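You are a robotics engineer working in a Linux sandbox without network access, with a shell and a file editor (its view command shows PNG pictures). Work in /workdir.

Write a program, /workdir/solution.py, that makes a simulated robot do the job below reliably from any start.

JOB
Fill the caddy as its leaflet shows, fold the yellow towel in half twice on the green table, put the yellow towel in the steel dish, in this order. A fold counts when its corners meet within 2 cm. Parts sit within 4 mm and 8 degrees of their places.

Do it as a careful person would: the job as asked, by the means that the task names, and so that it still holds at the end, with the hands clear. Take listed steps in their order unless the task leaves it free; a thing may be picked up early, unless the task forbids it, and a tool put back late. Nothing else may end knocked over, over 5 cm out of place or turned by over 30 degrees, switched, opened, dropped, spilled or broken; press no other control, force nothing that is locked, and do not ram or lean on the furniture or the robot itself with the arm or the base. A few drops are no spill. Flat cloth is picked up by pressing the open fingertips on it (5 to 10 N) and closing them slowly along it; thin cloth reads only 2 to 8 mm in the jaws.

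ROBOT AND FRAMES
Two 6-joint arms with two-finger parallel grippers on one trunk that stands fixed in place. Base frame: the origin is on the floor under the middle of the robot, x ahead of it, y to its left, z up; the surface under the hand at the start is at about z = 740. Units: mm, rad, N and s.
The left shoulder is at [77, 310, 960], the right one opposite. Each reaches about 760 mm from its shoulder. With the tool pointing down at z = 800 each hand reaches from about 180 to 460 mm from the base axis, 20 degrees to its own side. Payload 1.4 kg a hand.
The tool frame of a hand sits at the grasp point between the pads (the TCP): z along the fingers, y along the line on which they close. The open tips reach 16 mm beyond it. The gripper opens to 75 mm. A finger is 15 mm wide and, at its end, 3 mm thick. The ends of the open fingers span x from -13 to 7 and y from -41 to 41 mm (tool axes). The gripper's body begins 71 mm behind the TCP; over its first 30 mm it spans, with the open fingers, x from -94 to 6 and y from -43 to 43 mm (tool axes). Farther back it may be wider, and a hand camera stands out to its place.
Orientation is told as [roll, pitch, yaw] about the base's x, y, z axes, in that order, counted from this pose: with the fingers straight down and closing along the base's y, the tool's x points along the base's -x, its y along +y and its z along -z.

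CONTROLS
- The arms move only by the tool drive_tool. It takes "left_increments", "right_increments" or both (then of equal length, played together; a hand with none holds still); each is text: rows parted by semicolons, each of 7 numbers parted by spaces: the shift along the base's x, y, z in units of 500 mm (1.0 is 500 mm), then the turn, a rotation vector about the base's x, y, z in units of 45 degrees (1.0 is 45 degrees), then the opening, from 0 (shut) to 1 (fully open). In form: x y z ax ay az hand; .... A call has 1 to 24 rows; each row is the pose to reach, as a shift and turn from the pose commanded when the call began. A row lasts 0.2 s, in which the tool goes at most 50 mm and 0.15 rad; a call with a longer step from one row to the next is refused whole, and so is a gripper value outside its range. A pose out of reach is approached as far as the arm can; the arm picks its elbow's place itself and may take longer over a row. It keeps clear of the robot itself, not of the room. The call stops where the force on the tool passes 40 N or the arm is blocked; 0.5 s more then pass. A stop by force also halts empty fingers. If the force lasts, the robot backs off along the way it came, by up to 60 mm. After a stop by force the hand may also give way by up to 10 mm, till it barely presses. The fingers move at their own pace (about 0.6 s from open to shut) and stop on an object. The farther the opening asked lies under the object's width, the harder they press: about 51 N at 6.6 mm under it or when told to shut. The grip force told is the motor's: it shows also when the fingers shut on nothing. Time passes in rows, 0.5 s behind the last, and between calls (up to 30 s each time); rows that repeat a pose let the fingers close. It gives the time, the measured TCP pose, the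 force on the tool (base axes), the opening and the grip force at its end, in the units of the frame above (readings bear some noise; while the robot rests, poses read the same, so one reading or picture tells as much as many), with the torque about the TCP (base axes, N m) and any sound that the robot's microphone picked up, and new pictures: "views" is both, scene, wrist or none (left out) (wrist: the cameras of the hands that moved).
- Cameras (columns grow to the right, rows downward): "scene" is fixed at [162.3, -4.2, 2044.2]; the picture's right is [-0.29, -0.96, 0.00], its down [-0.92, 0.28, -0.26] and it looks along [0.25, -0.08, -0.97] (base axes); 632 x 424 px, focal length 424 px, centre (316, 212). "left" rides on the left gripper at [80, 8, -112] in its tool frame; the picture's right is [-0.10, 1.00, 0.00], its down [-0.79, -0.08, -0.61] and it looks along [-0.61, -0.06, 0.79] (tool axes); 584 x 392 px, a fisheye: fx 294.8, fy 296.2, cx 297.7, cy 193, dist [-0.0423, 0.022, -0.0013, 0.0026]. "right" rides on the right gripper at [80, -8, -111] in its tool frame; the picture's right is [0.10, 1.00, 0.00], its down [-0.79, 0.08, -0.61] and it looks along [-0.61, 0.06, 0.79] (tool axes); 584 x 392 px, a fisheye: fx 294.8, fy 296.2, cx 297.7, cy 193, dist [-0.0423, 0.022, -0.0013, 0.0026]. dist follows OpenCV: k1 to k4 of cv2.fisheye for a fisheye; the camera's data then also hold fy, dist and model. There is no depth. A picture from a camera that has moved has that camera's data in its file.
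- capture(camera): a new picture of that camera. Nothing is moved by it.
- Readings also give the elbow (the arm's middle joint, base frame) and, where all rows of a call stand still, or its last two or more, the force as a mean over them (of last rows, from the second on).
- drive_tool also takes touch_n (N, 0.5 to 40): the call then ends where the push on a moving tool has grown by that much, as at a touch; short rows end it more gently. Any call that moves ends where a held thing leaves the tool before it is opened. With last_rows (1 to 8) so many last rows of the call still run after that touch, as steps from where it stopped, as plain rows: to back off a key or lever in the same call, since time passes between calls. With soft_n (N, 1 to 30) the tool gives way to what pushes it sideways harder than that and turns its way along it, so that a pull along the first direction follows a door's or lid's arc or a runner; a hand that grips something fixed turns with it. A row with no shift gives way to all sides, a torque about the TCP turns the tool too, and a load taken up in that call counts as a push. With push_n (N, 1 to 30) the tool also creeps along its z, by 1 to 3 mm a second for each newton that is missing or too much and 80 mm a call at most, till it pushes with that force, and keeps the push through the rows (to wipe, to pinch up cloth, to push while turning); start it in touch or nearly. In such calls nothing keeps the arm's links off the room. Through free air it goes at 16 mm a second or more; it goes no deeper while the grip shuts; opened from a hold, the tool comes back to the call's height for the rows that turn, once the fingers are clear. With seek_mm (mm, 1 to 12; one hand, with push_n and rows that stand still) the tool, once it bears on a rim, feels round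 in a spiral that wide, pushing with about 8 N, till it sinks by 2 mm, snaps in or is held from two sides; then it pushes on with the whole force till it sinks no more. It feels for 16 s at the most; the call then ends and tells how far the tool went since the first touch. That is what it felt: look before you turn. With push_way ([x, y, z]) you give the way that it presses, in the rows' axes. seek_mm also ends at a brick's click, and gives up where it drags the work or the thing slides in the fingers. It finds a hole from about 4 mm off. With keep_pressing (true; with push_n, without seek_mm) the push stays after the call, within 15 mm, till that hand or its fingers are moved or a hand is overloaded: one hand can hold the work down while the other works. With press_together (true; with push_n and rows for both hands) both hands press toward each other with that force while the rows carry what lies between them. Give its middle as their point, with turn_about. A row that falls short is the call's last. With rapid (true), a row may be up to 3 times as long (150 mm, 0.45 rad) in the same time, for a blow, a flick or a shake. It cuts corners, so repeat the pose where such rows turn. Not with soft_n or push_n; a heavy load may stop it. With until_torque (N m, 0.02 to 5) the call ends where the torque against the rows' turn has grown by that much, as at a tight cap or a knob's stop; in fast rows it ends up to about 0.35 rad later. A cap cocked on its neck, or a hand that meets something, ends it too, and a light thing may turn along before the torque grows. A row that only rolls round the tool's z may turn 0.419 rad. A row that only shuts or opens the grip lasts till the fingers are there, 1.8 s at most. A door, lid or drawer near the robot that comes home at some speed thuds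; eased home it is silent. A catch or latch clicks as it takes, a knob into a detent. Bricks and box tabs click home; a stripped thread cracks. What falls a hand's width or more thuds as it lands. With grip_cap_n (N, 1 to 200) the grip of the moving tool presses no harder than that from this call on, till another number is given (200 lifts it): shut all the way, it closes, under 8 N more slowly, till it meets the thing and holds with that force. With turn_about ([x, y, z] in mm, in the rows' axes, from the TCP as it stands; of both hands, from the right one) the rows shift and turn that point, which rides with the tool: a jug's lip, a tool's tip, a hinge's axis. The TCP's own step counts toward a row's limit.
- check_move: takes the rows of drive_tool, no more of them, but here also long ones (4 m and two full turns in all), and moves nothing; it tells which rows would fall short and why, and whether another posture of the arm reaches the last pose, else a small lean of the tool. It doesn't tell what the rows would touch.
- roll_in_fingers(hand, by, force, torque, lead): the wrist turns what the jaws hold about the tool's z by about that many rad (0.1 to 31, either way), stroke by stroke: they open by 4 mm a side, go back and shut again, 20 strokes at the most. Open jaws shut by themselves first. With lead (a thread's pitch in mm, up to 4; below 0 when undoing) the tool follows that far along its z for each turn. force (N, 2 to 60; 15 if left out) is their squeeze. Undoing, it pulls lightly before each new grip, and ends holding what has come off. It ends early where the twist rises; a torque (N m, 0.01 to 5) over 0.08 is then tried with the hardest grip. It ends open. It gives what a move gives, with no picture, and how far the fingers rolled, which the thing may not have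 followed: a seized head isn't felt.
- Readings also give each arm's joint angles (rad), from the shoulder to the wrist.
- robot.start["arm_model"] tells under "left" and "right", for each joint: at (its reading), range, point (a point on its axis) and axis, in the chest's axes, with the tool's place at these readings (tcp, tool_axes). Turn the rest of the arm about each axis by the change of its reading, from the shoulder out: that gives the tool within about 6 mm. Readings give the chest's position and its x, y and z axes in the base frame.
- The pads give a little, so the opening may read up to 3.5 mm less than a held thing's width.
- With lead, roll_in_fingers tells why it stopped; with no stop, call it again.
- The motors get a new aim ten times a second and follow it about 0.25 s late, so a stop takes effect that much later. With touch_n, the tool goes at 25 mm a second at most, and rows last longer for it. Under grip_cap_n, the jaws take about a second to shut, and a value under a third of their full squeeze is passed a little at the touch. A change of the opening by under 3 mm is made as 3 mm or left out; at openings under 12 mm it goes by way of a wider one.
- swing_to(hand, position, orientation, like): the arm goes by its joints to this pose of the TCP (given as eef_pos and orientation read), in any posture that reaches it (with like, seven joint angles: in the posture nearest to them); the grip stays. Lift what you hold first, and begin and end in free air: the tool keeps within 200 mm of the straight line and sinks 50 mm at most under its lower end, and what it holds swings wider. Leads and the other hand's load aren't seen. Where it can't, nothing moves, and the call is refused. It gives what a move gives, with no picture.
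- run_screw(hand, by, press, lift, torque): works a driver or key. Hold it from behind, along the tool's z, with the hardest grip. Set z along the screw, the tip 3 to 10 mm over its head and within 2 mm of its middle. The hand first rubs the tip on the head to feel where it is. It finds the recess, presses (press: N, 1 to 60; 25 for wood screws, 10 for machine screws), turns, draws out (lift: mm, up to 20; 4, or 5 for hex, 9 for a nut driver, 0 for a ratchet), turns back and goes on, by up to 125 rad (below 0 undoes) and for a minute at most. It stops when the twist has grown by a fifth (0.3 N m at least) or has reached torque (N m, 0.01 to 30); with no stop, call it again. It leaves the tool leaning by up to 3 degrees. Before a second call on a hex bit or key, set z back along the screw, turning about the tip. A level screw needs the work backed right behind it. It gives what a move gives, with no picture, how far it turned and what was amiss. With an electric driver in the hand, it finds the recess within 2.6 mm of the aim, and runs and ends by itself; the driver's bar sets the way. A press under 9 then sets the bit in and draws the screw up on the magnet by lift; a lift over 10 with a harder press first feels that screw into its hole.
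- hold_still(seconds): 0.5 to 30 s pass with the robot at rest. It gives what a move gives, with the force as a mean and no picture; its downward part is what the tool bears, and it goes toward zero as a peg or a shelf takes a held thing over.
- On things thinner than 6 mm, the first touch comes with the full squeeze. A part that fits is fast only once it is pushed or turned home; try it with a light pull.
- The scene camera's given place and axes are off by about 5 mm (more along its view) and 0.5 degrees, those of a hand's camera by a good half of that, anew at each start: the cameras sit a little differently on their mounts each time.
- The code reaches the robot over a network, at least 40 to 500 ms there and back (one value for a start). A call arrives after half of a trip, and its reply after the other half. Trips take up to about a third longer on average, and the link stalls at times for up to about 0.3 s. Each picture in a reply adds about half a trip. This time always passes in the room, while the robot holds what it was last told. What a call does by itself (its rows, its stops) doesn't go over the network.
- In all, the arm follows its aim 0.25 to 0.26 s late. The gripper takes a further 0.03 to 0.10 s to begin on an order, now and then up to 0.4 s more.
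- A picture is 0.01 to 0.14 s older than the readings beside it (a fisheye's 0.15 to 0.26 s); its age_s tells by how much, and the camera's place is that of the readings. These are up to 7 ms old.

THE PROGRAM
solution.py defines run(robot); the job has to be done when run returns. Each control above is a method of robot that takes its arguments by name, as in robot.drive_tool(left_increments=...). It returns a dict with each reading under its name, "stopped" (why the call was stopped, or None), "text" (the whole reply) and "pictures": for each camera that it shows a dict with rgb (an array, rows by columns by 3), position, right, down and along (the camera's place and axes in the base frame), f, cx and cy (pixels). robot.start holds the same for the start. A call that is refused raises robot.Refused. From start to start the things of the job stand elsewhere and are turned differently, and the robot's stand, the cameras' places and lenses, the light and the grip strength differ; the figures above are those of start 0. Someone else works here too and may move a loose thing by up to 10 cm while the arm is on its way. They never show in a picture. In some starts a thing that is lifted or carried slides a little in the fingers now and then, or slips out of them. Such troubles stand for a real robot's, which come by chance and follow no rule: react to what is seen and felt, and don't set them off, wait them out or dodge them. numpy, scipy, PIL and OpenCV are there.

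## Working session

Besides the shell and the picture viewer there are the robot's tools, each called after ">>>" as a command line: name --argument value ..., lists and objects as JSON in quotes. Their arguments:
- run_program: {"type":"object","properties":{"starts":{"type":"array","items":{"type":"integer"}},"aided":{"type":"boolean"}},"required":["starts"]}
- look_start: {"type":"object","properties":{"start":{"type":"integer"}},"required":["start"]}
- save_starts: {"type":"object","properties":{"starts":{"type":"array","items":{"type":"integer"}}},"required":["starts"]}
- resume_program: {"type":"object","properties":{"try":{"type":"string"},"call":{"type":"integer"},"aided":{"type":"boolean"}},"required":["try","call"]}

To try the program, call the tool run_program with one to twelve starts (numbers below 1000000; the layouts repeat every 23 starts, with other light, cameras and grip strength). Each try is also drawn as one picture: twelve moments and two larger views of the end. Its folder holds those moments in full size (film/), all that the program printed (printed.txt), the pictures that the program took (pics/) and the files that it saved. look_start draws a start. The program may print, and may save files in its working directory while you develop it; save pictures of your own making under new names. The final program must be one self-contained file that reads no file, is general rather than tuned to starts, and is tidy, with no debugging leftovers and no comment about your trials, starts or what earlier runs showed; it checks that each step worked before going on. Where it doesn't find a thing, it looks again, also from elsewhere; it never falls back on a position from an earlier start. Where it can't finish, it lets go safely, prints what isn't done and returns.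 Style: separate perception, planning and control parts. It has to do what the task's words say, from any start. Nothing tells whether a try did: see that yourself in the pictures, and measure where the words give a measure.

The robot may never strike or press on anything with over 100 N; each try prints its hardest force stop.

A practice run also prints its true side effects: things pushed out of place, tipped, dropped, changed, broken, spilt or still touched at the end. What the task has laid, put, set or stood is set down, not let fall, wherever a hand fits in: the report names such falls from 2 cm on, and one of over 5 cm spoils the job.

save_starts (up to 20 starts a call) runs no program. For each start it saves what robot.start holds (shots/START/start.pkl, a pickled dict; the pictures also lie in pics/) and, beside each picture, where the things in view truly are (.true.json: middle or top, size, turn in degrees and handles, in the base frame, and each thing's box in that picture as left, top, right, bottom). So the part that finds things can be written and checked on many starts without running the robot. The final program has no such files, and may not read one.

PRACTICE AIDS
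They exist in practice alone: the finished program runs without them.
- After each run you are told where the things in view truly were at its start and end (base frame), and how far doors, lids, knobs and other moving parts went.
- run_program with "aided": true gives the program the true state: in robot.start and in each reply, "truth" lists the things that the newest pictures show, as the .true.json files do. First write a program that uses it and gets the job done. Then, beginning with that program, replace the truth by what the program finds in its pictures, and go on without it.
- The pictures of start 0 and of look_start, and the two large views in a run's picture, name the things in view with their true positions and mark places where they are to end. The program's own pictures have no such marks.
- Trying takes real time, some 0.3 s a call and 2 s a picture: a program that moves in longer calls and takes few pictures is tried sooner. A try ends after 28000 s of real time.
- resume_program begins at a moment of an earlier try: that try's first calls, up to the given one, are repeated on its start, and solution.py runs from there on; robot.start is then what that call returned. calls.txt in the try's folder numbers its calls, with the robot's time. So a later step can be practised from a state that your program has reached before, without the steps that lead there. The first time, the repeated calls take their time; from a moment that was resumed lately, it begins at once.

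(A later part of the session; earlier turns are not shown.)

```bash
cd /workdir; cat src/e_cloth.py
```

```text
from e_transfer import *  # build: drop

# ======================================================================================
# Planning: pinching, dragging and folding cloth
# ======================================================================================
SIGHT_DISTANCE = 90.0
OUTWARD = {"left": 1.0, "right": -1.0}
INWARD_HEM = {"left": "ahead", "right": "behind"}
# Dragged by a corner, the bulk of the cloth follows this far behind, with the short hem at this angle to it.
TRAIL, TRAIL_ANGLE = 200.0, 0.6


def tilt_of(pose):
    """The angle between the pose's z axis and the vertical."""
    return math.acos(min(1.0, abs(pose.R[2, 2])))


def polyline(points, spacing):
    """Points along the straight lines through these, at most `spacing` apart, without the first one."""
    return np.vstack([np.linspace(start, end, 2 + int(np.linalg.norm(end - start) / spacing))[1:]
                      for start, end in zip(points[:-1], points[1:])])


def trail(path, bulk):
    """Where the bulk of the cloth is while a corner goes along the path."""
    places = []
    for point in path:
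        bulk = point + (bulk - point) * min(1.0, TRAIL / (np.linalg.norm(bulk - point) + 1e-6))
        places.append(bulk)
    return np.array(places)


def first_found(choices):
    return next((choice for choice in choices if choice is not None), None)


class Grasp:
    """A way to pinch so many layers: the fingers' opening and push, and how far the outer tip stands beyond the edge.

    If it does, it stands on the table and turns the edge up; else both tips gather a ridge.
    """

    def __init__(self, layers, opening, out, force, inset=None):
        self.layers, self.opening, self.out, self.force = layers, opening, out, force
        inner = LAYER * layers * 0.55
        self.height, self.cant = (inner / 2, math.asin(inner / opening)) if out > 0.0 else (1.0 + LAYER * (layers - 1), 0.0)
        self.inset = inset or 8.0 + 8.0 * layers
        self.least = 2.6 * layers - 1.4
        self.most = 2.6 * layers + 2.4


# By layers, in the order in which they are tried.
BY_EDGE = {1: [Grasp(1, 40.0, 10.0, 7.0), Grasp(1, 48.0, 10.0, 8.0), Grasp(1, 52.0, 12.0, 10.0)],
           2: [Grasp(2, 48.0, 10.0, 11.0, 42.0), Grasp(2, 52.0, 12.0, 12.0, 42.0), Grasp(2, 58.0, 12.0, 13.0, 42.0)],
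           4: [Grasp(4, 70.0, 10.0, 14.0, 70.0), Grasp(4, 75.0, 12.0, 17.0, 70.0)]}
UPPER_EDGE = [Grasp(1, 36.0, 6.0, 3.0), Grasp(1, 38.0, 7.0, 4.5), Grasp(1, 42.0, 8.0, 6.0)]
FROM_TOP = [Grasp(1, 40.0, -8.0, 6.0), Grasp(1, 48.0, -8.0, 7.0), Grasp(1, 56.0, -8.0, 8.0)]


class Pinch:
    """Two fingertips that close across a corner's hem "ahead" or "behind", by the first of these grasps.

    The hand looks along that hem (sense 1) or back (sense -1), turned by `toe` and with its tips tilted by `tilt`.
    """

    def __init__(self, side, corner, hem, grasps, sense=1.0, tilt=0.0, toe=0.0, rim=CLOTH_Z):
        self.side, self.corner, self.hem, self.grasps, self.grasp = side, corner, hem, grasps, grasps[0]
        self.sense, self.tilt, self.toe, self.rim, self.opening = sense, tilt, toe, rim, grasps[0].opening
        along, beside = (corner.ahead, corner.behind) if hem == "ahead" else (corner.behind, corner.ahead)
        inward, depth = unit(beside - (beside @ along) * along), self.opening - self.grasp.out
        self.yaw, self.across = bearing(sense * along) + toe, rot_z(toe) @ inward
        self.cant = self.grasp.cant * np.sign(np.cross(heading(self.yaw), inward)[2])
        slant = np.clip((beside @ along) / max(beside @ inward, 0.1), 0.0, 0.5)
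        self.inset = self.grasp.inset + depth * slant + self.opening / 2 * abs(math.sin(toe))
        self.point = at_height(corner.point + self.inset * along + (depth - self.opening / 2) * inward,
                               TABLE_Z + self.grasp.height + LAYER * corner.under)

    def anew(self, corner, grasps, more_tilt=0.0):
        return Pinch(self.side, corner, self.hem, grasps, self.sense, self.tilt + more_tilt, self.toe, self.rim)


def hem_pinch(side, corner):
    """One of the two pinches that hold a hem: the hands face each other, tilted and toed out to make room."""
    tilt, toe = (0.15, 0.0) if side == "left" else (0.3, -0.3)
    return Pinch(side, corner, INWARD_HEM[side], BY_EDGE[1] + FROM_TOP[:2], 1.0, tilt, toe)


class Scoop:
    """A leaning hand that shuts on an edge of the cloth, from below and above. The frame's x runs inward from the edge."""

    OPENING, CANT = 52.0, 0.6
    START = np.array([OPENING / 2 * math.cos(CANT), 0.0, 3.0 + (OPENING / 2 + 2.5) * math.sin(CANT)])
    END = np.array([OPENING * math.cos(CANT) - 4.0, 0.0, 8.0])

    def __init__(self, side, edge, pose):
        self.side, self.edge, self.pose, self.slide = side, edge, pose, edge.R @ (self.END - self.START)


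# The held hem's way, as (ahead, height) from the line on which the corners are to meet: the towel hangs free,
# its lower half is draped on the table, and the hem comes back over it.
HANG, DRAPE, OVER = (-30.0, 400.0), ((15.0, 365.0), (112.0, 273.0), (243.0, 135.0)), ((177.0, 119.0), (115.0, 92.0))
# So much of the cloth falls beyond the fingers that let go of a hem.
STUB = 23.0
# In the second fold the inner layer gains on the outer one. Part of that is allowed for by laying the hem askew in the first.
SKEW = Pose((0.0, -5.0, 0.0), rot_z(10.0 / TOWEL_LENGTH))


class Page:
    """The second fold: the left side of the once folded towel is turned over onto its right side, like a page.

    The right hand has that side by the hems and the left one farther on. They lean apart to make room, and past
    the top the left one lets go. Stops are (across, height, the right hand's cant) from the corner that stays.
    """

    HOLDS = {"right": 42.0, "left": 165.0}
    RISING, FALLING = ((232.0, 75.0, 0.3), (175.0, 128.0, 0.3)), ((120.0, 120.0, 0.45), (85.0, 92.0, 0.7))
    LAYING = ((52.0, 48.0, 0.9), (32.0, 24.0, 0.9))

    def __init__(self, planner, folded):
        self.planner, self.base = planner, Pose(at_height(folded.corner(-1, -1).point, TABLE_Z), folded.frame.R)
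        self.pinch = Pinch("right", folded.corner(-1, 1), "behind", BY_EDGE[2], rim=CLOTH_Z + LAYER / 2)
        edge = self.base @ Pose((self.HOLDS["left"], folded.size[1] + 5.0, 0.0), rot_z(-math.pi / 2))
        self.scoop = Scoop("left", edge, self.hand("left", edge.to_world(Scoop.START), -Scoop.CANT, Scoop.OPENING))

    def hand(self, side, point, cant, opening=36.0):
        pose = self.planner.hand_at(side, point, bearing(self.base.R[:, 0]), cant=cant, most=0.4)
        return pose if self.planner.free(side, pose, opening) else None

    def at(self, side, across, height, cant):
        return self.hand(side, self.base.to_world((self.HOLDS[side], across, height)), cant)

    def both(self, across, height, cant):
        """The two hands at a stop, or None."""
        for more in np.arange(0.0, 0.5, 0.05):
            hands = {"right": self.at("right", across, height, cant + more / 2),
                     "left": self.at("left", across, height, -Scoop.CANT - more)}
            if None not in hands.values() and self.planner.apart(hands, 36.0 if height < 100.0 > across else 5.0):
                return hands
        return None

    def is_feasible(self):
        return bool(self.scoop.pose and self.planner.pinch_hand(self.pinch) and all(self.at("right", *stop) for stop in self.LAYING)
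                    and all(self.both(*stop) for stop in self.FALLING + self.RISING))

    def result(self):
        return Rectangle(self.base @ Pose((*TWICE_FOLDED / 2, CLOTH_Z - TABLE_Z), np.eye(3)), TWICE_FOLDED)


class Drag:
    """A corner's way over the table, as the poses of the hand that has pinched it.

    With `partner`, the hand keeps its hold, and the hem's other corner is expected there.
    """

    def __init__(self, pinch, way, cost=0.0, partner=None):
        self.pinch, self.way, self.cost, self.partner = pinch, way, cost, partner
        self.point = pinch.point


class Haul:
    """The heap's way over the table, as the first and last pose of the hand that has its middle."""

    def __init__(self, side, first, last):
        self.side, self.first, self.last, self.point = side, first, last, first.p


class ClothPlanner:
    """Chooses where the towel is spread and folded, and the hands' poses on it."""

    def __init__(self, space):
        self.space, self.scene = space, space.scene

    def caddy_berth(self):
        """The least y of the caddy's middle that leaves room for the towel."""
        return min(270.0, self.scene.calibration.table.p[1] + TABLE_HALF[1] - CADDY_HALF[0] - 30.0)

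    def front(self):
        """The place before the robot, between the caddy and the dish, at which the towel is spread."""
        calibration, dish = self.scene.calibration, self.scene.things["dish"].pose
        dish_edge = dish.p[1] + np.abs(dish.R[1, :2]) @ DISH_HALF[:2]
        y = max(min(-50.0, calibration.caddy.p[1] - CADDY_HALF[0] - 200.0), dish_edge + 220.0)
        return np.array([max(350.0, calibration.table.p[0] - TABLE_HALF[0] + 110.0), y, CLOTH_Z])

    def room(self, points, *but):
        """The distance of each point on the table from its edges and from the things on it."""
        gaps = [thing.distance(points + 5.0 * UP) for name, thing in self.scene.things.items()
                if name not in ("towel", *but) and name not in self.scene.seated]
        return np.min([*gaps, self.scene.calibration.inside_table(points)], axis=0)

    def room_for(self, cloth):
        return self.room(polyline([corner.point for corner in cloth.corners() * 2][:5], 40.0)).min()

    def hand_at(self, side, point, yaw, tilt=0.0, rise=0.0, lean=False, most=0.85, cant=0.0):
        """The hand with its fingertips at the point, tilted as much more as it takes to reach there and `rise` higher.

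        Without `lean` it tilts about the line on which the fingers close, so that both tips stay level.
        None if `most` is not enough.
        """
        azimuth = self.space.kinematics[side].azimuth(point)
        for more in np.arange(0.0, most + 0.01, 0.05):
            axes = (rot(-more * heading(azimuth + math.pi / 2)) @ hand_axes(yaw, tilt) if lean
                    else hand_axes(yaw, tilt + more * np.sign(math.cos(yaw - azimuth)), cant))
            pose = tip_pose(point, axes)
            if self.space.reaches(side, pose, 0.12) and self.space.reaches(side, pose.shifted(rise * UP), 0.08):
                return pose
        return None

    def free(self, side, pose, opening, *ignore):
        return pose is not None and self.space.clearance(side, pose, opening, ignore=("towel", "arm", *ignore)) > 6.0

    def pinch_hand(self, pinch):
        """The hand's pose for the pinch, or None."""
        pose = self.hand_at(pinch.side, pinch.point, pinch.yaw, pinch.tilt, 45.0, most=max(0.7 - pinch.tilt, 0.0), cant=pinch.cant)
        return pose if self.free(pinch.side, pose, pinch.opening) else None

    def beside(self, pinch):
        """The pinch, tilted as much more as it takes to keep clear of the other hand, and the hand's pose for it."""
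        for more in np.arange(0.0, 0.26, 0.05):
            tilted = pinch.anew(pinch.corner, pinch.grasps, more)
            pose = self.pinch_hand(tilted)
            if pose and self.space.clearance(pinch.side, pose, pinch.opening, ignore=("towel",)) > 5.0:
                return tilted, pose
        return pinch, None

    def sighting(self, side, pose, opening):
        """A pose a little way back from this one, from which the hand's camera shows what the fingers will touch; or None."""
        sign = np.sign(wrap(self.space.kinematics[side].azimuth(pose.p) - bearing(-pose.R[:, 0])))
        for turn, far in itertools.product((0.0, 0.15, 0.3, -0.15), (SIGHT_DISTANCE, 0.75 * SIGHT_DISTANCE)):
            axes = rot_z(sign * turn) @ pose.R
            back = Pose(pose.p - far * axes[:, 2], axes)
            back = self.space.lifted(side, back, back.p[2])
            if back and np.linalg.norm(back.p - pose.p) < 1.3 * far and self.space.clearance(side, back, opening, ignore=("towel",)) > 3.0:
                return back
        return None

    def apart(self, hands, opening):
        return self.space.gap(*(self.space.balls(side, pose, opening) for side, pose in hands.items())) > 18.0

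    # ---- Spreading ----

    def drag_way(self, pinch, path, turns, down):
        """The hand's poses that take the pinched corner along the path, turned by these angles, and maybe down; or None."""
        way, grasp = [], pinch.point + 10.0 * pinch.across - pinch.corner.point
        heights = np.where(self.scene.things["dish"].distance(path + 5.0 * UP) < 70.0, 60.0, 38.0)
        for point, turn, height in zip(path, turns, heights):
            last = down and len(way) == len(path) - 1
            point = at_height(point + rot_z(turn) @ grasp, CLOTH_Z + (0.0 if last else height))
            level = self.hand_at(pinch.side, point, pinch.yaw + turn, rise=45.0, most=0.7) if last else None
            way.append(level or self.hand_at(pinch.side, point, pinch.yaw + turn, rise=45.0, lean=True, most=0.7))
            if not self.free(pinch.side, way[-1], pinch.opening):
                return None
        return way

    def drag_by(self, pinch, path, inwards, down=True):
        """The drag by this pinch along the path, with the cloth about toward `inwards` from the corner; or None."""
        turns = np.unwrap([0.0] + [bearing(inward) - bearing(pinch.corner.inward) for inward in inwards])[1:]
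        shares = np.arange(1, len(path) + 1) / len(path)
        first = self.pinch_hand(pinch)
        for slack in (0.0, 0.3, -0.3, 0.6, -0.6, 0.9, -0.9) if first is not None else ():
            way = self.drag_way(pinch, path, turns * np.minimum(3.0 * shares, 1.0) + slack * shares, down)
            if way is not None:
                return Drag(pinch, way, abs(slack) + 2.0 * tilt_of(first) + tilt_of(way[-1]) + 3.0 * abs(way[-1].R[2, 1]))
        return None

    def drag(self, sides, corner, hem, path, inwards):
        """The best drag of the corner along the path, or None. A pinch across `hem` leaves the cloth flatter."""
        grasps = BY_EDGE[1][:1] * (corner.flaw < FLAT_FLAW) + FROM_TOP
        drags = [self.drag_by(Pinch(side, corner, across, grasps, sense), path, inwards)
                 for side, across, sense in itertools.product(sides, ("ahead", "behind"), (1.0, -1.0))]
        return min(filter(None, drags), key=lambda drag: drag.cost + 0.7 * (drag.pinch.hem != hem), default=None)

    def stretch(self, towel, corner, turns):
        """The best drag that draws the corner out of the heap, so that its short hem straightens; or None.

        The pull is turned by one of these angles from the way straight out, away from the side on which that hem lies.
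        """
        hem, sign = ("ahead", -1.0) if towel.straight_run(corner, -1.0) > TOWEL_WIDTH + 20.0 else ("behind", 1.0)
        away = unit(corner.point - towel.middle)
        anchor = corner.point - 160.0 * (rot_z(0.7 * sign) @ away)
        choices = []
        for turn, length in itertools.product(turns, (150.0, 175.0, 200.0, 220.0, 240.0)):
            end = corner.point + length * (rot_z(sign * turn) @ away)
            span, back = np.linalg.norm(end - anchor), unit(anchor - end)
            room = self.room(np.linspace(end, end + min(span, TOWEL_WIDTH) * back, 12)).min()
            reach = min(np.linalg.norm((end - kinematics.base)[:2]) for kinematics in self.space.kinematics.values())
            merit = min(span, 365.0) + 1.5 * min(room, 45.0) - 25.0 * abs(turn - 1.25) - 0.4 * max(reach - 580.0, 0.0)
            if room > 5.0 and reach < 670.0 and span > 325.0:
                choices.append((merit - 0.02 * length, end, rot_z(-sign * math.pi / 4) @ back))
        for side, (_, end, inward) in itertools.product(SIDES[::-1], sorted(choices, key=lambda choice: -choice[0])[:10]):
            path = polyline([corner.point, end], 60.0)
            drag = self.drag([side], corner, hem, path, [inward] * len(path))
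            if drag is not None:
                return drag
        return None

    def haul(self, towel):
        """The haul that brings the heap before the robot; or None."""
        goal = self.front() + (20.0, -20.0, 0.0)
        for side in SIDES[::-1] if np.linalg.norm(goal - towel.middle) > 40.0 else ():
            yaw = self.space.kinematics[side].azimuth(towel.middle)
            first = self.hand_at(side, towel.middle + 4.0 * UP, yaw, rise=70.0)
            last = first and self.hand_at(side, goal + 4.0 * UP, yaw, tilt_of(first), 70.0)
            if self.free(side, first, FULL_OPENING) and self.free(side, last, FULL_OPENING):
                return Haul(side, first, last)
        return None

    def align(self, towel, hem):
        """The drag that should leave the hem before the robot, slanting so that its trailing corner can be tugged; or None."""
        front, gaps, choices = self.front(), Heap(towel).gaps, []
        vias = Grid((280.0, front[1] - 360.0), (640.0, front[1] + 280.0), 70.0).points(CLOTH_Z).reshape(-1, 3)
        for end, ahead, out, via in itertools.product(hem.flat, (60.0, 120.0), (130.0, 190.0), [None, *vias[self.room(vias) > 50.0]]):
            corner, goal = getattr(hem, end), front + (ahead, OUTWARD[end] * out, 0.0)
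            path = polyline([corner.point, goal] if via is None else [corner.point, via, goal], 50.0)
            bulk = trail(path, towel.middle)
            spans = np.linalg.norm(bulk - path, axis=1)
            back = rot_z(-OUTWARD[end] * TRAIL_ANGLE) @ unit(bulk[-1] - goal)
            askew, partner = wrap(bearing(OUTWARD[end] * back) + 1.35 + 0.55 * OUTWARD[end]), goal + TOWEL_WIDTH * back
            cost = 100.0 * abs(askew) + 1.5 * max(150.0 - spans.min(), 0.0) + TRAIL - spans[-1] + 1.5 * len(path)
            cost += max(120.0 - self.room(bulk[1:]).min(initial=120.0), 0.0) + 0.7 * max(front[0] - partner[0], 0.0)
            cost += 0.2 * max(path[:, 0].max() - 520.0, 0.0) + 3.0 * max(40.0 - self.room(path).min(), 0.0)
            cost += 0.15 * np.sum(np.maximum(30.0 - towel.grid.lookup(gaps, path[1:4], 30.0), 0.0))
            if np.linalg.norm(bulk[-1] - towel.middle) > 25.0 and spans.min() > 70.0:
                choices.append((cost, corner, INWARD_HEM[end], path, bulk - path))
        return first_found(self.drag(SIDES, *choice[1:]) for choice in sorted(choices, key=lambda choice: choice[0])[:15])

    def tugs(self, towel, hem, side):
        """Pulls on the hem's corner at this side, as (cost, path, the bulk's path, the other corner thereafter).

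        A corner that trails over the table comes to lie flat, so a bunched one has to be drawn along some way.
        """
        corner, mate, sign = getattr(hem, side), getattr(hem, other(side)), OUTWARD[side]
        out, flat = unit(corner.point - mate.point), other(side) in hem.flat and mate.flaw < 1.0
        beside = sign * wrap(bearing(towel.middle - corner.point) - bearing(-out))
        pulls = list(itertools.product(np.arange(0.0, 1.66, 0.15), np.arange(80.0, 381.0, 30.0)))
        for turn, length in [(0.0, max(TOWEL_WIDTH - hem.span, 5.0))] * flat + pulls:
            path = polyline([corner.point, corner.point + length * (rot_z(-sign * turn) @ out)], 50.0)
            bulk = trail(path, towel.middle)
            angle = beside + (TRAIL_ANGLE - beside) * min(length / 250.0, 1.0)
            back = -out if length < 70.0 else rot_z(-sign * angle) @ unit(bulk[-1] - path[-1])
            point = path[-1] + (TOWEL_WIDTH - 12.0) * back
            travel, askew = np.linalg.norm(point - mate.point), wrap(bearing(sign * back) + 1.25)
            cost = 0.1 * length + 40.0 * abs(askew) + 40.0 * corner.flaw
            cost += 0.0 if flat else max(160.0 - travel, 0.0) + 50.0 * abs(turn - 0.85)
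            cost += 0.5 * max(90.0 - self.room(bulk).min(), 0.0) + 0.3 * max(40.0 - self.room(path).min(), 0.0)
            cost += max(90.0 - self.room(point[None])[0], 0.0) + max(300.0 - point[0], 0.0)
            cost += 0.4 * max(np.linalg.norm((point - self.space.kinematics[other(side)].base)[:2]) - 480.0, 0.0)
            if abs(askew) < 0.8 and self.room(path, "dish").min() > 30.0 and (flat or travel > 90.0 and turn > 0.5):
                square = [-back, rot_z(sign * math.pi / 2) @ back][::int(-sign)]
                yield cost, path, bulk - path, Corner(point, *square, 0.0)

    def tug(self, towel, hem):
        """The drag by which one hand, holding on, brings the hem's other corner flat to the other hand; or None."""
        sides = [side for side in hem.flat if self.pinch_hand(hem_pinch(side, getattr(hem, side)))]
        choices = sorted(((*tug, side) for side in sides for tug in self.tugs(towel, hem, side)), key=lambda tug: tug[0])
        for cost, path, inwards, partner, side in choices[:25]:
            second = self.pinch_hand(hem_pinch(other(side), partner)) if cost < 200.0 else None
            drag = second and self.drag_by(hem_pinch(side, getattr(hem, side)), path, inwards, False)
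            if drag and self.apart({side: drag.way[-1], other(side): second}, 48.0):
                return Drag(drag.pinch, drag.way, cost, partner.point)
        return None

    def spreading_moves(self, towel, left_at):
        """Moves that bring a short hem nearer to being held at both ends, the most promising first; or None for each."""
        hems, tips = towel.hems(left_at), towel.tips()
        for plan, hem in itertools.product((self.tug, self.align), hems):
            yield plan(towel, hem)
        for corner in tips[:1]:
            yield self.stretch(towel, corner, np.arange(0.95, 1.6, 0.1))
        yield self.haul(towel)
        for corner in tips[:4]:
            yield self.stretch(towel, corner, np.arange(-0.25, 2.1, 0.15))

    # ---- Folding ----

    def hem_hands(self, pinches, line, span, ahead, height, lean=True):
        """The hands that hold a side of this span stretched, `ahead` of a line on the table and `height` above it; or None."""
        hands = {}
        for side, pinch in pinches.items():
            point = line.to_world((ahead, OUTWARD[side] * (span / 2 - pinch.inset - 1.5), height))
            yaw = bearing(-OUTWARD[side] * line.R[:, 1]) + pinch.toe
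            hands[side] = self.hand_at(side, point, yaw, pinch.tilt, 0.0 if lean else 45.0, lean, 1.1)
            if not self.free(side, hands[side], 0.0 if lean else pinch.opening):
                return None
        return hands if self.apart(hands, 10.0) else None

    def site(self, pinches, length, place, stops, suits=bool):
        """The line near `place` (x, y, yaw) from which the held cloth is to lie ahead over this length; or None.

        The hands have to reach the stops there, and the cloth as it will lie has to suit what follows.
        """
        steps = itertools.product((0.0, 20.0, -20.0, -40.0), np.arange(-120.0, 121.0, 20.0), (0.0, 0.1, -0.1, 0.2, -0.2))
        choices = []
        for step in steps:
            x, y, yaw = np.add(place, step)
            line = Pose((x, y, CLOTH_Z), rot_z(yaw))
            cloth = Rectangle(line.shifted(length / 2 * line.R[:, 0]), np.array([length, TOWEL_WIDTH]))
            room = self.room_for(cloth)
            if room > 15.0:
                choices.append((np.linalg.norm(np.multiply(step, (1.5, 1.0, 250.0))) - 2.0 * min(room, 50.0), line, cloth))
        for _, line, cloth in sorted(choices, key=lambda choice: choice[0]):
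            if all(self.hem_hands(pinches, line, TOWEL_WIDTH, *stop) for stop in stops) and suits(cloth):
                return line
        return None

    def fold_site(self, pinches):
        """The line on the table at which the first fold's corners are to meet; or None."""
        def suits(folded, play):
            pages = [Page(self, Rectangle(folded.frame.shifted(shift), folded.size)) for shift in play]
            return all(page.is_feasible() for page in pages) and self.stowing(pages[0].result()) is not None

        stops = [HANG, *DRAPE, *OVER, (0.0, 2.0, False), (55.0, 2.0, False)]
        plays = ([(0.0, 0.0, 0.0), (30.0, 10.0, 0.0), (30.0, -10.0, 0.0), (-15.0, 0.0, 0.0)], [(0.0, 0.0, 0.0)])
        return first_found(self.site(pinches, ONCE_FOLDED[0], (320.0, -70.0, 0.0), stops, lambda folded: suits(folded, play))
                           for play in plays)

    def flat_site(self, pinches):
        """The line from which the towel can be laid out, and the hem's way over as much of its length as has room; or None."""
        for length in (TOWEL_LENGTH, TOWEL_LENGTH - 40.0, TOWEL_LENGTH - 80.0):
            way = (*DRAPE, (length - 25.0, 40.0), (length + 5.0, 10.0))
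            line = self.site(pinches, length, (330.0, -70.0, 0.0), (HANG, *way))
            if line is not None:
                return line, way
        return None

    # ---- Stowing ----

    def into_dish(self, grip, length, turn):
        """The right hand's poses that set the hanging towel's end on the dish's floor and lay it down from there; or None.

        The hand is turned by `grip` against the towel, which is to lie turned by `turn` in the dish.
        """
        dish, hang = self.scene.things["dish"].pose, length - 33.0
        floor = Pose(at_height(dish.p, DISH_FLOOR), rot_z(wrap(2 * bearing(dish.R[:, 0])) / 2 + turn))
        stops = [(0.0, hang + 65.0), (0.0, hang + 10.0)]
        stops += [(-hang * ahead, 3.0 * LAYER + hang * height) for ahead, height in ((0.3, 0.8), (0.65, 0.5), (0.97, 0.15), (1.04, 0.0))]
        for shift in (12.0, 24.0):
            way = [self.hand_at("right", floor.to_world((length / 2 + shift + ahead, 0.0, height)), bearing(floor.R[:, 0]) + grip,
                                lean=ahead > -0.9 * hang, most=0.6) for ahead, height in stops]
            if all(self.free("right", pose, opening, "dish") for pose, opening in zip(way, [12.0] * 5 + [FULL_OPENING])):
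                return way
        return None

    def stowing(self, folded):
        """The drag that takes the twice folded towel by the middle of its hems and lays it in the dish; or None."""
        for toe, (sense, turn) in itertools.product((0.0, 0.15, 0.3), ((1.0, 0.0), (-1.0, math.pi), (-1.0, 0.0))):
            pinch = Pinch("right", folded.corner(-1, 1), "ahead", BY_EDGE[4], sense, 0.0, sense * toe)
            way = self.pinch_hand(pinch) and self.into_dish(pinch.yaw - bearing(folded.frame.R[:, 0]), folded.size[0], turn)
            if way is not None:
                return Drag(pinch, way)
        return None
```

```bash
cd /workdir; sed -n 1,290p src/i_towel.py
```

```text
from h_caddy import *  # build: drop

# ======================================================================================
# Control: taking and leaving cloth
# ======================================================================================


class Hold:
    """Cloth in a hand: the opening that gathered it, and toward which finger (1 or -1 along y) its edge lies."""

    def __init__(self, opening, edge, pinch=None):
        self.opening, self.edge, self.pinch = opening, edge, pinch


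class ClothHands:
    """The ways in which the hands take cloth and leave it."""

    def __init__(self, operator):
        self.operator, self.rig, self.scene, self.space = operator, operator.rig, operator.scene, operator.space
        self.planner = ClothPlanner(self.space)
        self.holds = {}

    def map_towel(self, middle, size=150.0, cell=2.0, z=CLOTH_Z):
        """Look at the towel from above till all of its outline is well seen."""
        self.operator.park("left")
        towel = TowelMap(middle, 225.0 * cell, cell, z)
        points = Grid(np.subtract(middle[:2], size), np.add(middle[:2], size), size).points(z).reshape(-1, 3)
        for _ in range(4):
            view = self.operator.view("right", points, (300.0, 360.0, 420.0), towel.eyes)
            towel.add(view, self.scene.hidden("towel", "dish"))
            if not towel.area:
                self.scene.lost.add("towel")
                raise Trouble("the towel is not where it was")
            points = towel.doubtful(0.12)[::3]
            if len(points) < 2:
                break
            points = points + 25.0 * line_of_sight(towel.middle, points)[0]
        self.scene.things["towel"] = Heap(towel)
        return towel

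    def sight(self, side, point, reach, under=0, z=CLOTH_Z):
        """The corner near the point as the hand's own camera shows it now, in the arm's terms; or None."""
        view = self.operator.look(side)
        patch = TowelMap(point, 130.0, 1.0, z)
        patch.add(view, self.scene.hidden("towel"))
        seen = patch.corner_near(point, reach)
        return seen and (seen.uppermost(view, under) if under else seen).placed(view.slack)

    def sight_edge(self, side, frame):
        """The frame, shifted onto the cloth's edge as the hand's own camera shows it now, in the arm's terms."""
        view = self.operator.look(side)
        patch = TowelMap(frame.p, 130.0, 1.0, CLOTH_Z + LAYER)
        patch.add(view, self.scene.hidden("towel"))
        edge = patch.edge_near(frame)
        note('edge', side, edge and edge.p - frame.p)
        if edge is None:
            raise Trouble("the towel's edge is not where it was")
        return view.slack @ edge

    def hover(self, side, pose, opening):
        """Bring the hand to where its camera shows the cloth that it is to touch at this pose."""
        self.operator.note_arms()
        above = self.planner.sighting(side, pose, opening)
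        if above is None:
            raise Trouble(f"the {side} hand cannot get at the towel")
        self.operator.go(side, above, opening, ignore=("towel",))

    def press(self, poses, force):
        """Bring the fingertips down to these poses from just above, and press them on the cloth."""
        rig = self.rig
        above = {side: pose.shifted(8.0 * UP) for side, pose in poses.items()}
        rig.follow({side: [pose] for side, pose in above.items()}, step=25.0)
        rig.settle(above, 1.0, 2)
        rig.nudge({side: rig.arms[side].give(pose, -force * UP, pose.to_world(FINGER_TIP * UP)) - 8.0 * np.eye(6)[2]
                   for side, pose in poses.items()}, step=10.0, rest=2)

    def wipe(self, openings, still):
        """Bring the fingers to these openings slowly; one (1 or -1 along y; 0 for neither) stays where it is."""
        arms = self.rig.arms
        changes = {side: opening - arms[side].width for side, opening in openings.items()}
        shares = np.linspace(0.0, 1.0, 2 + round(max(map(abs, changes.values())) / 7.0))[1:]
        shifts = {side: -still[side] * changes[side] / 2 * unit(at_height(self.rig.hand(side).R[:, 1], 0.0))
                  for side in openings}
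        done = self.rig.drive({side: [arms[side].aim.shifted(share * shifts[side]) for share in shares] for side in openings},
                              {side: list(arms[side].width + shares * changes[side]) for side in openings})
        if not done:
            self.rig.grip(openings, 2)
        return shifts

    def gather(self, side, pose, hold, force, least, most=FULL_OPENING):
        """Shut the open fingertips on the cloth, toward the inner one, and lift it a little; tells whether they hold enough."""
        self.press({side: pose}, force)
        shift = self.wipe({side: 0.0}, {side: -0.9 * hold.edge})[side]
        self.rig.move(side, pose.shifted(0.6 * shift + 18.0 * UP), step=12.0)
        self.holds[side] = hold
        note('pinch', side, hold.opening, force, 'tilt', tilt_of(pose) * 57, 'width', self.rig.arms[side].width)
        if not least <= self.rig.arms[side].width <= most:
            self.leave({side: pose.shifted(0.6 * shift)})
        return side in self.holds

    def take_corner(self, pinch, reach=35.0):
        """Pinch the corner, by one grasp after the other until the fingers hold all of its layers."""
        side, grasps = pinch.side, pinch.grasps
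        for k, grasp in enumerate(grasps):
            self.operator.note_arms()
            pose = self.planner.beside(pinch.anew(pinch.corner, grasps[k:]))[1]
            if pose is not None:
                self.hover(side, pose, grasp.opening)
                seen = self.sight(side, pinch.corner.point, reach, pinch.corner.under, pinch.rim)
                note('sight', side, seen and (seen.point - pinch.corner.point, round(seen.flaw, 1)))
                if seen is None or seen.inward @ pinch.corner.inward < 0.8:
                    raise Trouble("the towel's corner is not where it was")
                pinch, pose = self.planner.beside(pinch.anew(seen, grasps[k:]))
            if pose is None:
                raise Trouble(f"the {side} hand cannot reach the towel's corner")
            hold = Hold(grasp.opening, -np.sign(pose.R[:, 1] @ pinch.across), pinch)
            if self.gather(side, pose, hold, grasp.force, grasp.least, grasp.most if pinch.corner.under else FULL_OPENING):
                return
        raise Trouble(f"the {side} hand does not get hold of the towel")

    def scoop(self, scoop):
        """Shut the leaning hand on the cloth's edge."""
        side, rig, shares = scoop.side, self.rig, np.linspace(0.0, 1.0, 9)[1:]
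        for deeper in (0.0, 5.0):
            self.hover(side, scoop.pose, scoop.OPENING)
            pose = scoop.pose.shifted(self.sight_edge(side, scoop.edge).p - scoop.edge.p - 0.4 * deeper * UP)
            rig.move(side, pose.shifted(8.0 * (UP - scoop.edge.R[:, 0])), pose, step=20.0)
            rig.settle({side: pose}, 1.0, 2)
            slide = scoop.slide + deeper * scoop.edge.R[:, 0]
            if not rig.drive({side: [rig.arms[side].aim.shifted(share * slide) for share in shares]},
                             {side: list(scoop.OPENING * (1.0 - shares))}):
                rig.grip({side: 0.0}, 2)
            note('scoop', side, rig.arms[side].width)
            if rig.arms[side].width > 1.0:
                self.holds[side] = Hold(scoop.OPENING, 0.0)
                return
            self.slip_off(side, -scoop.edge.R[:, 0])
        raise Trouble(f"the {side} hand does not get hold of the towel's edge")

    def slip_off(self, side, away):
        """Open the leaning hand in the air and draw it back from the cloth."""
        self.holds.pop(side, None)
        self.rig.grip({side: 36.0}, 3)
        hand = self.rig.hand(side)
        self.rig.move(side, hand.shifted(-40.0 * hand.R[:, 2]), hand.shifted(60.0 * (away - hand.R[:, 2])), step=25.0)

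    def back_out(self, side, away):
        """Open the leaning hand over the cloth, keeping its lower finger up, and draw it out from under what it held."""
        arm, hand = self.rig.arms[side], self.rig.hand(side)
        upward = np.sign(hand.R[2, 1]) * hand.R[:, 1]
        steps = ((12.0, 0.0), (18.0, 0.0), (24.0, 0.0), (30.0, 3.0), (36.0, 10.0), (40.0, 22.0), (40.0, 38.0), (40.0, 55.0))
        self.holds.pop(side)
        self.rig.drive({side: [arm.aim.shifted(max(width - 22.0, 0.0) / 2 * upward + back * (away + UP / 4)) for width, back in steps]},
                       {side: [width for width, _ in steps]})
        self.operator.rise(side, 70.0)

    def check_holds(self):
        if any(self.rig.arms[side].width < 1.0 for side in self.holds):
            raise Trouble("the towel has slipped out of the fingers")

    def lift_off(self, poses):
        self.rig.follow({side: [self.space.lifted(side, pose, pose.p[2] + rise) or pose for rise in (10.0, 45.0)]
                         for side, pose in poses.items()}, step=15.0)

    def leave(self, poses, force=3.0):
        """Set the held cloth down, and wipe what the fingers have gathered flat again toward its edge."""
        self.press(poses, force)
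        holds = {side: self.holds.pop(side) for side in poses}
        self.log('pressed', self.film)
        shifts = self.wipe({side: min(hold.opening + 12.0, FULL_OPENING) for side, hold in holds.items()},
                           {side: -hold.edge for side, hold in holds.items()})
        self.log('opened', self.film)
        self.lift_off({side: pose.shifted(shifts[side]) for side, pose in poses.items()})

    def let_go(self):
        """Lower whatever cloth the hands still hold onto the table, open them and go up."""
        downs = {}
        for side in self.holds:
            hand = self.rig.hand(side)
            poses = (self.planner.hand_at(side, at_height(hand.p + shift, CLOTH_Z + 15.0), bearing(-hand.R[:, 0]), lean=True)
                     for shift in (0.3 * (hand.p[2] - CLOTH_Z - 40.0) * heading(0.0), np.zeros(3)))
            downs[side] = next((pose for pose in poses if self.planner.free(side, pose, 50.0)), hand)
        self.holds = {}
        if downs:
            self.rig.follow({side: [pose] for side, pose in downs.items()}, step=25.0)
            self.rig.grip({side: 50.0 for side in downs}, 3)
        for side in SIDES:
            if self.rig.hand(side).p[2] < TABLE_Z + 110.0:
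                self.operator.rise(side, 60.0)

    def drag(self, drag):
        """Take a corner and draw it along; it is left at the end, unless the other hand is to take its partner."""
        side = drag.pinch.side
        self.operator.park(other(side))
        self.take_corner(drag.pinch)
        self.rig.move(side, *drag.way[:-1], drag.way[-1].shifted(12.0 * UP), step=28.0)
        self.check_holds()
        if drag.partner is None:
            self.leave({side: drag.way[-1]})

    def haul(self, haul):
        """Take the heap by its middle and slide it along the table."""
        side = haul.side
        self.operator.park(other(side))
        self.hover(side, haul.first, 60.0)
        if not self.gather(side, haul.first, Hold(60.0, 0.0), 8.0, 1.0):
            raise Trouble(f"the {side} hand does not get hold of the towel")
        self.rig.move(side, haul.last.shifted(15.0 * UP), haul.last.shifted(6.0 * UP), step=22.0)
        self.holds.pop(side)
        self.rig.grip({side: 55.0}, 3)
        self.operator.rise(side, 70.0)


# ======================================================================================
# Control: spreading, folding and stowing the towel
# ======================================================================================
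ROUNDS = 18


def line_between(corners):
    """The frame on the line from the "right" to the "left" corner, with y that way, and the hem's span along it."""
    across = at_height(corners["left"] - corners["right"], 0.0)
    span = min(np.linalg.norm(across), TOWEL_WIDTH + 3.0)
    height = (corners["left"][2] + corners["right"][2]) / 2
    return Pose(at_height(corners["right"] + span / 2 * unit(across), height), rot_z(bearing(across) - math.pi / 2)), span


class TowelWork(ClothHands):
    """Spreads the towel, folds it twice and lays it in the dish."""

    def __init__(self, operator):
        super().__init__(operator)
        self.tried, self.left_at = [], None
        self.folds, self.yaw, self.stowed = 0, 0.0, False
        self.skew, self.misses, self.refolds = SKEW, None, 0

    def spread(self, towel):
        """Make one move toward holding a short hem in both hands; tells whether they now do."""
        for move in filter(None, self.planner.spreading_moves(towel, self.left_at)):
            kind = (type(move), getattr(move, "partner", None) is None)
            if not any(kind == before and np.linalg.norm(move.point - point) < 15.0 for before, point in self.tried):
                break
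        else:
            self.tried = []
            raise Trouble("no corner of the towel can be taken")
        self.tried = self.tried[-3:] + [(kind, move.point)]
        if isinstance(move, Haul):
            note('haul', move.side, move.first.p, move.last.p)
            self.haul(move)
            return False
        note('drag', move.pinch.side, move.pinch.hem, move.pinch.sense, move.pinch.corner.point, move.pinch.corner.flaw, move.way[-1].p, move.cost, move.partner)
        self.drag(move)
        self.left_at = at_height(move.way[-1].to_world(TIP_REACH * UP), CLOTH_Z)
        if move.partner is not None:
            self.take_partner(other(move.pinch.side), move.partner)
        return move.partner is not None

    def take_partner(self, side, expected):
        """Find the other end of the hem that one hand holds, and take it with this one."""
        held, patch = self.rig.hand(other(side)).p, TowelMap(expected, 260.0, 2.0)
        points = Grid(expected[:2] - 70.0, expected[:2] + 70.0, 70.0).points(CLOTH_Z).reshape(-1, 3)
        for _ in range(2):
            patch.add(self.operator.view(side, points, (260.0, 320.0, 380.0), patch.eyes), self.scene.hidden("towel", "dish"))
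            partner = patch.hem_end(held, INWARD_HEM[side])
            self.log_map(patch, 'partner', expected, partner and (partner.point, round(partner.flaw, 1)))
            if partner is not None:
                return self.take_corner(hem_pinch(side, partner))
        raise Trouble("the hem's other corner does not lie free")

    def pinches(self):
        return {side: self.holds[side].pinch for side in SIDES}

    def hem_hands(self, line, span, *stop):
        return self.planner.hem_hands(self.pinches(), line, span, *stop)

    def carry_hem(self, line, span, way, step=25.0, rest=1):
        """Carry the held side through these places (ahead, height), counted from a line on the table."""
        self.carry([self.hem_hands(line, span, *stop) for stop in way], step, rest)

    def carry(self, stops, step, rest=1):
        if None in stops:
            raise Trouble("the hands cannot carry the towel there")
        if not self.rig.follow({side: [stop[side] for stop in stops] for side in SIDES}, step=step, rest=rest):
            raise Trouble("the hands were stopped with the towel")
        self.check_holds()

    def lift(self, site):
        """Lift the held hem off the table where it lies, and bring it over the site."""
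        line = line_between({side: at_height(self.rig.hand(side).p, CLOTH_Z) for side in SIDES})[0]
        for share in (0.3, 0.6, 1.0):
```

```bash
cd /workdir; sed -n 290,544p src/i_towel.py; cat src/j_job.py
```

```text
        for share in (0.3, 0.6, 1.0):
            stop = (0.0, 0.6 * share * TOWEL_LENGTH)
            if share == 1.0 or self.hem_hands(line.toward(site, share), TOWEL_WIDTH, *stop):
                self.carry_hem(line.toward(site, share), TOWEL_WIDTH, [stop], 30.0, 0)

    def hang(self, site, shake):
        self.carry_hem(site, TOWEL_WIDTH, [HANG], 35.0, 6)
        if shake:
            beats = [site.R @ beat for beat in [(30.0, 0.0, 0.0), (-20.0, 0.0, -55.0)] * 4 + [(0.0, 0.0, 0.0)] * 6]
            self.rig.drive({side: [self.rig.arms[side].aim.shifted(beat) for beat in beats] for side in SIDES}, rapid=True)
        self.log('hang')

    def lay_out(self):
        """Lay the hanging towel out away from the robot, which leaves its other hem free."""
        site, way = self.planner.flat_site(self.pinches()) or (None, None)
        if site is None:
            raise Trouble("there is no room to lay the towel out")
        self.hang(site, True)
        self.carry_hem(site, TOWEL_WIDTH, way)
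        self.holds = {}
        self.rig.grip({side: 50.0 for side in SIDES}, 4)
        self.lift_off({side: self.rig.hand(side) for side in SIDES})
        self.scene.things["towel"].middle = site.to_world((TOWEL_LENGTH / 2, 0.0, 0.0))

    def lower_corners(self, line, reach):
        """The square corners near this line's ends, each as its own hand sees it."""
        found = {}
        for side in SIDES:
            seen = self.sight(side, line.to_world((0.0, OUTWARD[side] * TOWEL_WIDTH / 2, 0.0)), reach)
            note('lower', side, seen and (seen.point, round(seen.flaw, 1), line.R.T @ seen.inward * 10))
            if seen is not None and seen.flaw < 3.0 and seen.inward @ line.R @ unit((1.0, -OUTWARD[side], 0.0)) > 0.85:
                found[side] = seen.point
        return found

    def bring_over(self, line):
        """Bring the held hem over the half that lies on the table; gives the lower corners near this line, or None."""
        self.carry_hem(line @ self.skew, TOWEL_WIDTH, OVER, 22.0, 0)
        corners = {}
        for shift in (0.0, -40.0):
            self.carry_hem(line @ self.skew, TOWEL_WIDTH, [(80.0 + shift, 55.0)], 22.0)
            corners.update(self.lower_corners(line.shifted((shift + 10.0) * line.R[:, 0]), 65.0))
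            if len(corners) == 2:
                break
        self.log('near', False)
        if len(corners) == 2 and abs(np.linalg.norm(corners["left"] - corners["right"]) - TOWEL_WIDTH) < 12.0:
            return corners
        return None

    def lay_over(self, corners):
        """Set the held hem down on the lower corners, and see how well it meets them."""
        line, span = line_between(corners)
        self.carry_hem(line @ self.skew, span, [(STUB + 25.0, 30.0 + LAYER)], 15.0)
        corners.update(self.lower_corners(line, 15.0))
        line, span = line_between(corners)
        hands = self.hem_hands(line @ self.skew, span, STUB, 2 * LAYER - 4.0, False)
        if hands is None:
            raise Trouble("the hands cannot set the towel down")
        self.log('before', False)
        self.leave(hands, 2.0)
        self.log('left')
        self.folds, self.yaw, self.misses = 1, bearing(line.R[:, 0]), None
        self.scene.things["towel"].middle = line.to_world((ONCE_FOLDED[0] / 2, 0.0, 0.0))
        self.misses = {side: self.miss(side, hands[side], corners[side], line) for side in SIDES}
        note('misses', self.misses)

    def miss(self, side, hand, lower, line):
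        """Where the upper corner lies as seen from the lower one, in the line's axes; or None if they are not seen."""
        self.hover(side, hand, 50.0)
        view = self.operator.look(side)
        inward = np.array([1.0, -OUTWARD[side]])
        frame = view.slack.inverse() @ Pose(lower, line.R @ np.diag([*inward, 1.0]))
        upper, outer = layer_ends(view, frame, CLOTH_Z + LAYER, True), layer_ends(view, frame, CLOTH_Z, False)
        note('layers', side, upper, outer)
        if upper is None or outer is None:
            return None
        return inward * np.where(upper - outer > 4.0, upper - outer, np.minimum(upper, 2.0))[:2]

    def first_fold_is_true(self):
        """Whether the corners meet well enough to fold again; if not, the next hem is aimed to make up for the miss."""
        if self.misses is None or any(miss is None for miss in self.misses.values()):
            return self.refolds >= 2
        ends = {side: np.array([0.0, OUTWARD[side] * TOWEL_WIDTH / 2, 0.0]) for side in SIDES}
        errors = {side: np.append(self.misses[side], 0.0) + end - SKEW.to_world(end) for side, end in ends.items()}
        turn = (errors["right"][0] - errors["left"][0]) / TOWEL_WIDTH
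        self.skew = self.skew @ Pose(-0.3 * (errors["left"] + errors["right"]), rot_z(-0.6 * turn))
        note('errors', errors)
        return np.abs(list(errors.values())).max() < 8.0 + 2.0 * self.refolds

    def fold_once(self):
        """Hang the towel by the hem that the hands hold, lay its lower half on the table and bring that hem back over it.

        If either hem is not straight, the towel is only laid out flatter.
        """
        self.folds = 0
        site = self.planner.fold_site(self.pinches())
        if site is None:
            raise Trouble("there is no room to fold the towel")
        note('site', site.p, bearing(site.R[:, 0]))
        self.lift(site)
        sound = all(hold.pinch.corner.flaw < 1.8 and self.rig.arms[side].width < 6.5 for side, hold in self.holds.items())
        note('widths', [self.rig.arms[side].width for side in SIDES])
        for attempt in range(2 * sound):
            self.hang(site, attempt > 0)
            self.carry_hem(site, TOWEL_WIDTH, DRAPE)
            corners = self.bring_over(site)
            if corners is not None:
                self.lay_over(corners)
                return
        self.lay_out()

    def take_top(self, folded):
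        """Take the upper layer of the once folded towel by its hem."""
        self.operator.park("left")
        for side in SIDES[::-1]:
            corner = folded.corner(-1, OUTWARD[side], 1)
            self.take_corner(hem_pinch(side, corner).anew(corner, UPPER_EDGE), 50.0)

    def follow_corner(self, page, reach):
        """Count the page's stops from where the staying corner now is, within `reach`; gives how far that has slid."""
        view = self.operator.look("right")
        frame = view.slack.inverse() @ page.base
        ends = layer_ends(view, frame, CLOTH_Z, False, reach / 2 - 5.0, reach + 5.0)
        note('staying', page.base.p, ends)
        if ends is None or np.linalg.norm(ends) > reach:
            return 0.0
        page.base = page.base.shifted(page.base.R @ ends)
        return np.linalg.norm(ends)

    def lay_page(self, page, stops):
        way = [page.at("right", *stop) for stop in stops]
        if None in way:
            raise Trouble("the right hand cannot lay the towel's side down")
        self.rig.move("right", *way, step=14.0)
        self.rig.settle({"right": way[-1]}, 1.5, 1)

    def fold_again(self, page):
        """Turn the left side of the once folded towel over onto its right side."""
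        across = page.base.R[:, 1]
        self.take_corner(page.pinch)
        self.log('held', False)
        self.lay_page(page, [(page.base.to_local(self.rig.hand("right").to_world(TIP_REACH * UP))[1], 22.0, 0.45)])
        self.scoop(page.scoop)
        self.log('shut', False)
        self.carry([page.both(*stop) for stop in page.RISING], 16.0)
        self.follow_corner(page, 40.0)
        self.log('top', False)
        self.carry([page.both(*stop) for stop in page.FALLING], 16.0)
        self.log('near')
        self.slip_off("left", across)
        self.lay_page(page, page.LAYING)
        slid = self.follow_corner(page, 20.0)
        self.log('laid', False)
        if slid > 4.0:
            self.lay_page(page, page.LAYING[1:])
            self.log('laid2')
        self.back_out("right", -across)
        self.log('out')
        self.folds, self.yaw = 2, bearing(page.base.R[:, 0])
        self.scene.things["towel"].middle = page.result().frame.p

    def find_dish(self):
        dish = self.scene.things["dish"].pose
        points = dish.to_world([(x, y, 15.0) for x in (-160.0, 0.0, 160.0) for y in (-130.0, 0.0, 130.0)])
        views = []
        for _ in range(2):
            views.append(self.operator.view("right", points, (330.0, 380.0, 430.0), [view.camera.pose.p for view in views]))
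        found = search_dish(views, self.scene.calibration)
        note('dish', dish.p, found and found.pose.p)
        if found is None:
            raise Trouble("the dish is not where it was")
        self.scene.things["dish"] = found

    def take_all(self, pinch):
        """Pinch all layers of the twice folded towel by the middle of its hems."""
        for grasp in pinch.grasps:
            pinch = pinch.anew(pinch.corner, [grasp])
            pose, middle = self.planner.pinch_hand(pinch), pinch.corner.point + pinch.inset * pinch.corner.ahead
            if pose is None:
                break
            self.hover("right", pose, grasp.opening)
            pose = pose.shifted(self.sight_edge("right", Pose(middle, rot_z(bearing(pinch.corner.behind)))).p - middle)
            if self.gather("right", pose, Hold(grasp.opening, -np.sign(pose.R[:, 1] @ pinch.across)), grasp.force, grasp.least):
                return
        raise Trouble("the right hand does not get hold of all the layers")

    def stow(self, folded):
        """Carry the twice folded towel to the dish and lay it in."""
        self.find_dish()
        drag, rig = self.planner.stowing(folded), self.rig
        if drag is None:
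            raise Trouble("the right hand cannot bring the towel to the dish")
        note('stow', drag.pinch.sense, drag.pinch.toe, [round(tilt_of(pose), 2) for pose in drag.way])
        self.take_all(drag.pinch)
        self.log('pinched')
        hand = rig.hand("right")
        high = self.space.lifted("right", hand.shifted(80.0 * folded.frame.R[:, 0]), drag.way[0].p[2])
        rig.move("right", hand.toward(high, 0.5).shifted(20.0 * UP), high, step=20.0)
        self.log('lifted')
        rig.move("right", *self.space.sweep("right", high, drag.way[0]), step=25.0, rest=3)
        self.check_holds()
        self.log('over')
        rig.move("right", *drag.way[1:-1], step=14.0)
        self.log('laid')
        self.leave({"right": drag.way[-1]}, 4.0)
        self.stowed, self.yaw = True, bearing(self.scene.things["dish"].pose.R[:, 0])
        self.scene.things["towel"].middle = self.scene.things["dish"].pose.p

    def find_towel(self):
        if "towel" in self.scene.lost or "towel" not in self.scene.things:
            self.scene.lost.discard("towel")
            self.operator.survey()
        if "towel" not in self.scene.things:
            raise Trouble("the towel cannot be found")
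        size, cell = (100.0, 1.5) if self.folds else (150.0, 2.0)
        return self.map_towel(self.scene.things["towel"].middle, size, cell, DISH_FLOOR + LAYER if self.stowed else CLOTH_Z)

    def lies_in_dish(self, folded):
        corners = self.scene.things["dish"].pose.to_local([corner.point for corner in folded.corners()])
        return folded.fits(TWICE_FOLDED, 10.0) and np.all(np.abs(corners[:, :2]) < np.add(DISH_HALF[:2], 5.0))

    def advance(self):
        """Look at the towel and take the next step; tells whether none is left."""
        towel = self.find_towel()
        folded = towel.rectangle(wrap(2 * self.yaw) / 2) if self.folds else None
        self.log_map(towel, 'rect' if folded else 'hems', self.folds, folded and (folded.frame.p, round(bearing(folded.frame.R[:, 0]), 2), folded.size, round(folded.stray)))
        if self.stowed and self.lies_in_dish(folded):
            return True
        self.stowed = False
        if self.folds == 2 and folded.fits(TWICE_FOLDED, 6.0):
            self.stow(folded)
        elif self.folds == 1 and folded.fits(ONCE_FOLDED, 40.0):
            page = Page(self.planner, folded)
            if folded.fits(ONCE_FOLDED) and self.first_fold_is_true() and page.is_feasible():
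                self.fold_again(page)
            else:
                self.refolds += 1
                self.take_top(folded)
                self.fold_once()
        else:
            self.folds = 0
            if self.spread(towel):
                self.fold_once()
        return False

    def finish(self):
        """Fold the towel twice and lay it in the dish."""
        for _ in range(ROUNDS):
            try:
                if self.advance():
                    return
            except Trouble as trouble:
                note('TROUBLE', trouble)
                print(f"Trying again: {trouble}.")
                self.let_go()
        raise Trouble("the towel does not come right")
from i_towel import *  # build: drop

# ======================================================================================
# The job
# ======================================================================================


class Job:
    def __init__(self, robot):
        self.operator = Operator(robot)
        self.caddy, self.towel = CaddyWork(self.operator), TowelWork(self.operator)

    def look_round(self):
        for _ in STATION_SHIFTS:
            self.operator.survey()
            missing = {"caddy", "dish", "towel"} - set(self.operator.scene.things)
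            if not missing:
                return
        raise Trouble(f"the {' and the '.join(sorted(missing))} cannot be found")

    def do(self):
        self.look_round()
        self.caddy.fill()
        berth = self.towel.planner.caddy_berth()
        if self.operator.calibration.caddy.p[1] < berth:
            self.caddy.slide_to(berth)
        self.towel.finish()

    def clear_hands(self):
        """Put down whatever the hands hold and take them out of the way."""
        steps = [functools.partial(self.caddy.set_down, side, load.name) for side, load in self.operator.loads.items() if load]
        for step in (*steps, self.towel.let_go, *(functools.partial(self.operator.park, side) for side in SIDES)):
            try:
                step()
            except Trouble as trouble:
                print(f"While clearing the hands, {trouble}.")

    def undone(self):
        steps = [f"put the {name} in the caddy" for name in SEATS if name not in self.operator.scene.seated]
        steps += ["fold the towel once", "fold the towel a second time"][self.towel.folds:]
        return steps + ["put the towel in the dish"] * (not self.towel.stowed)


def run(robot):
    job = Job(robot)
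    try:
        job.do()
    except Trouble as trouble:
        print(f"Giving up: {trouble}.")
    job.clear_hands()
    print(f"Not done: {', '.join(job.undone())}." if job.undone() else "Done.")
```

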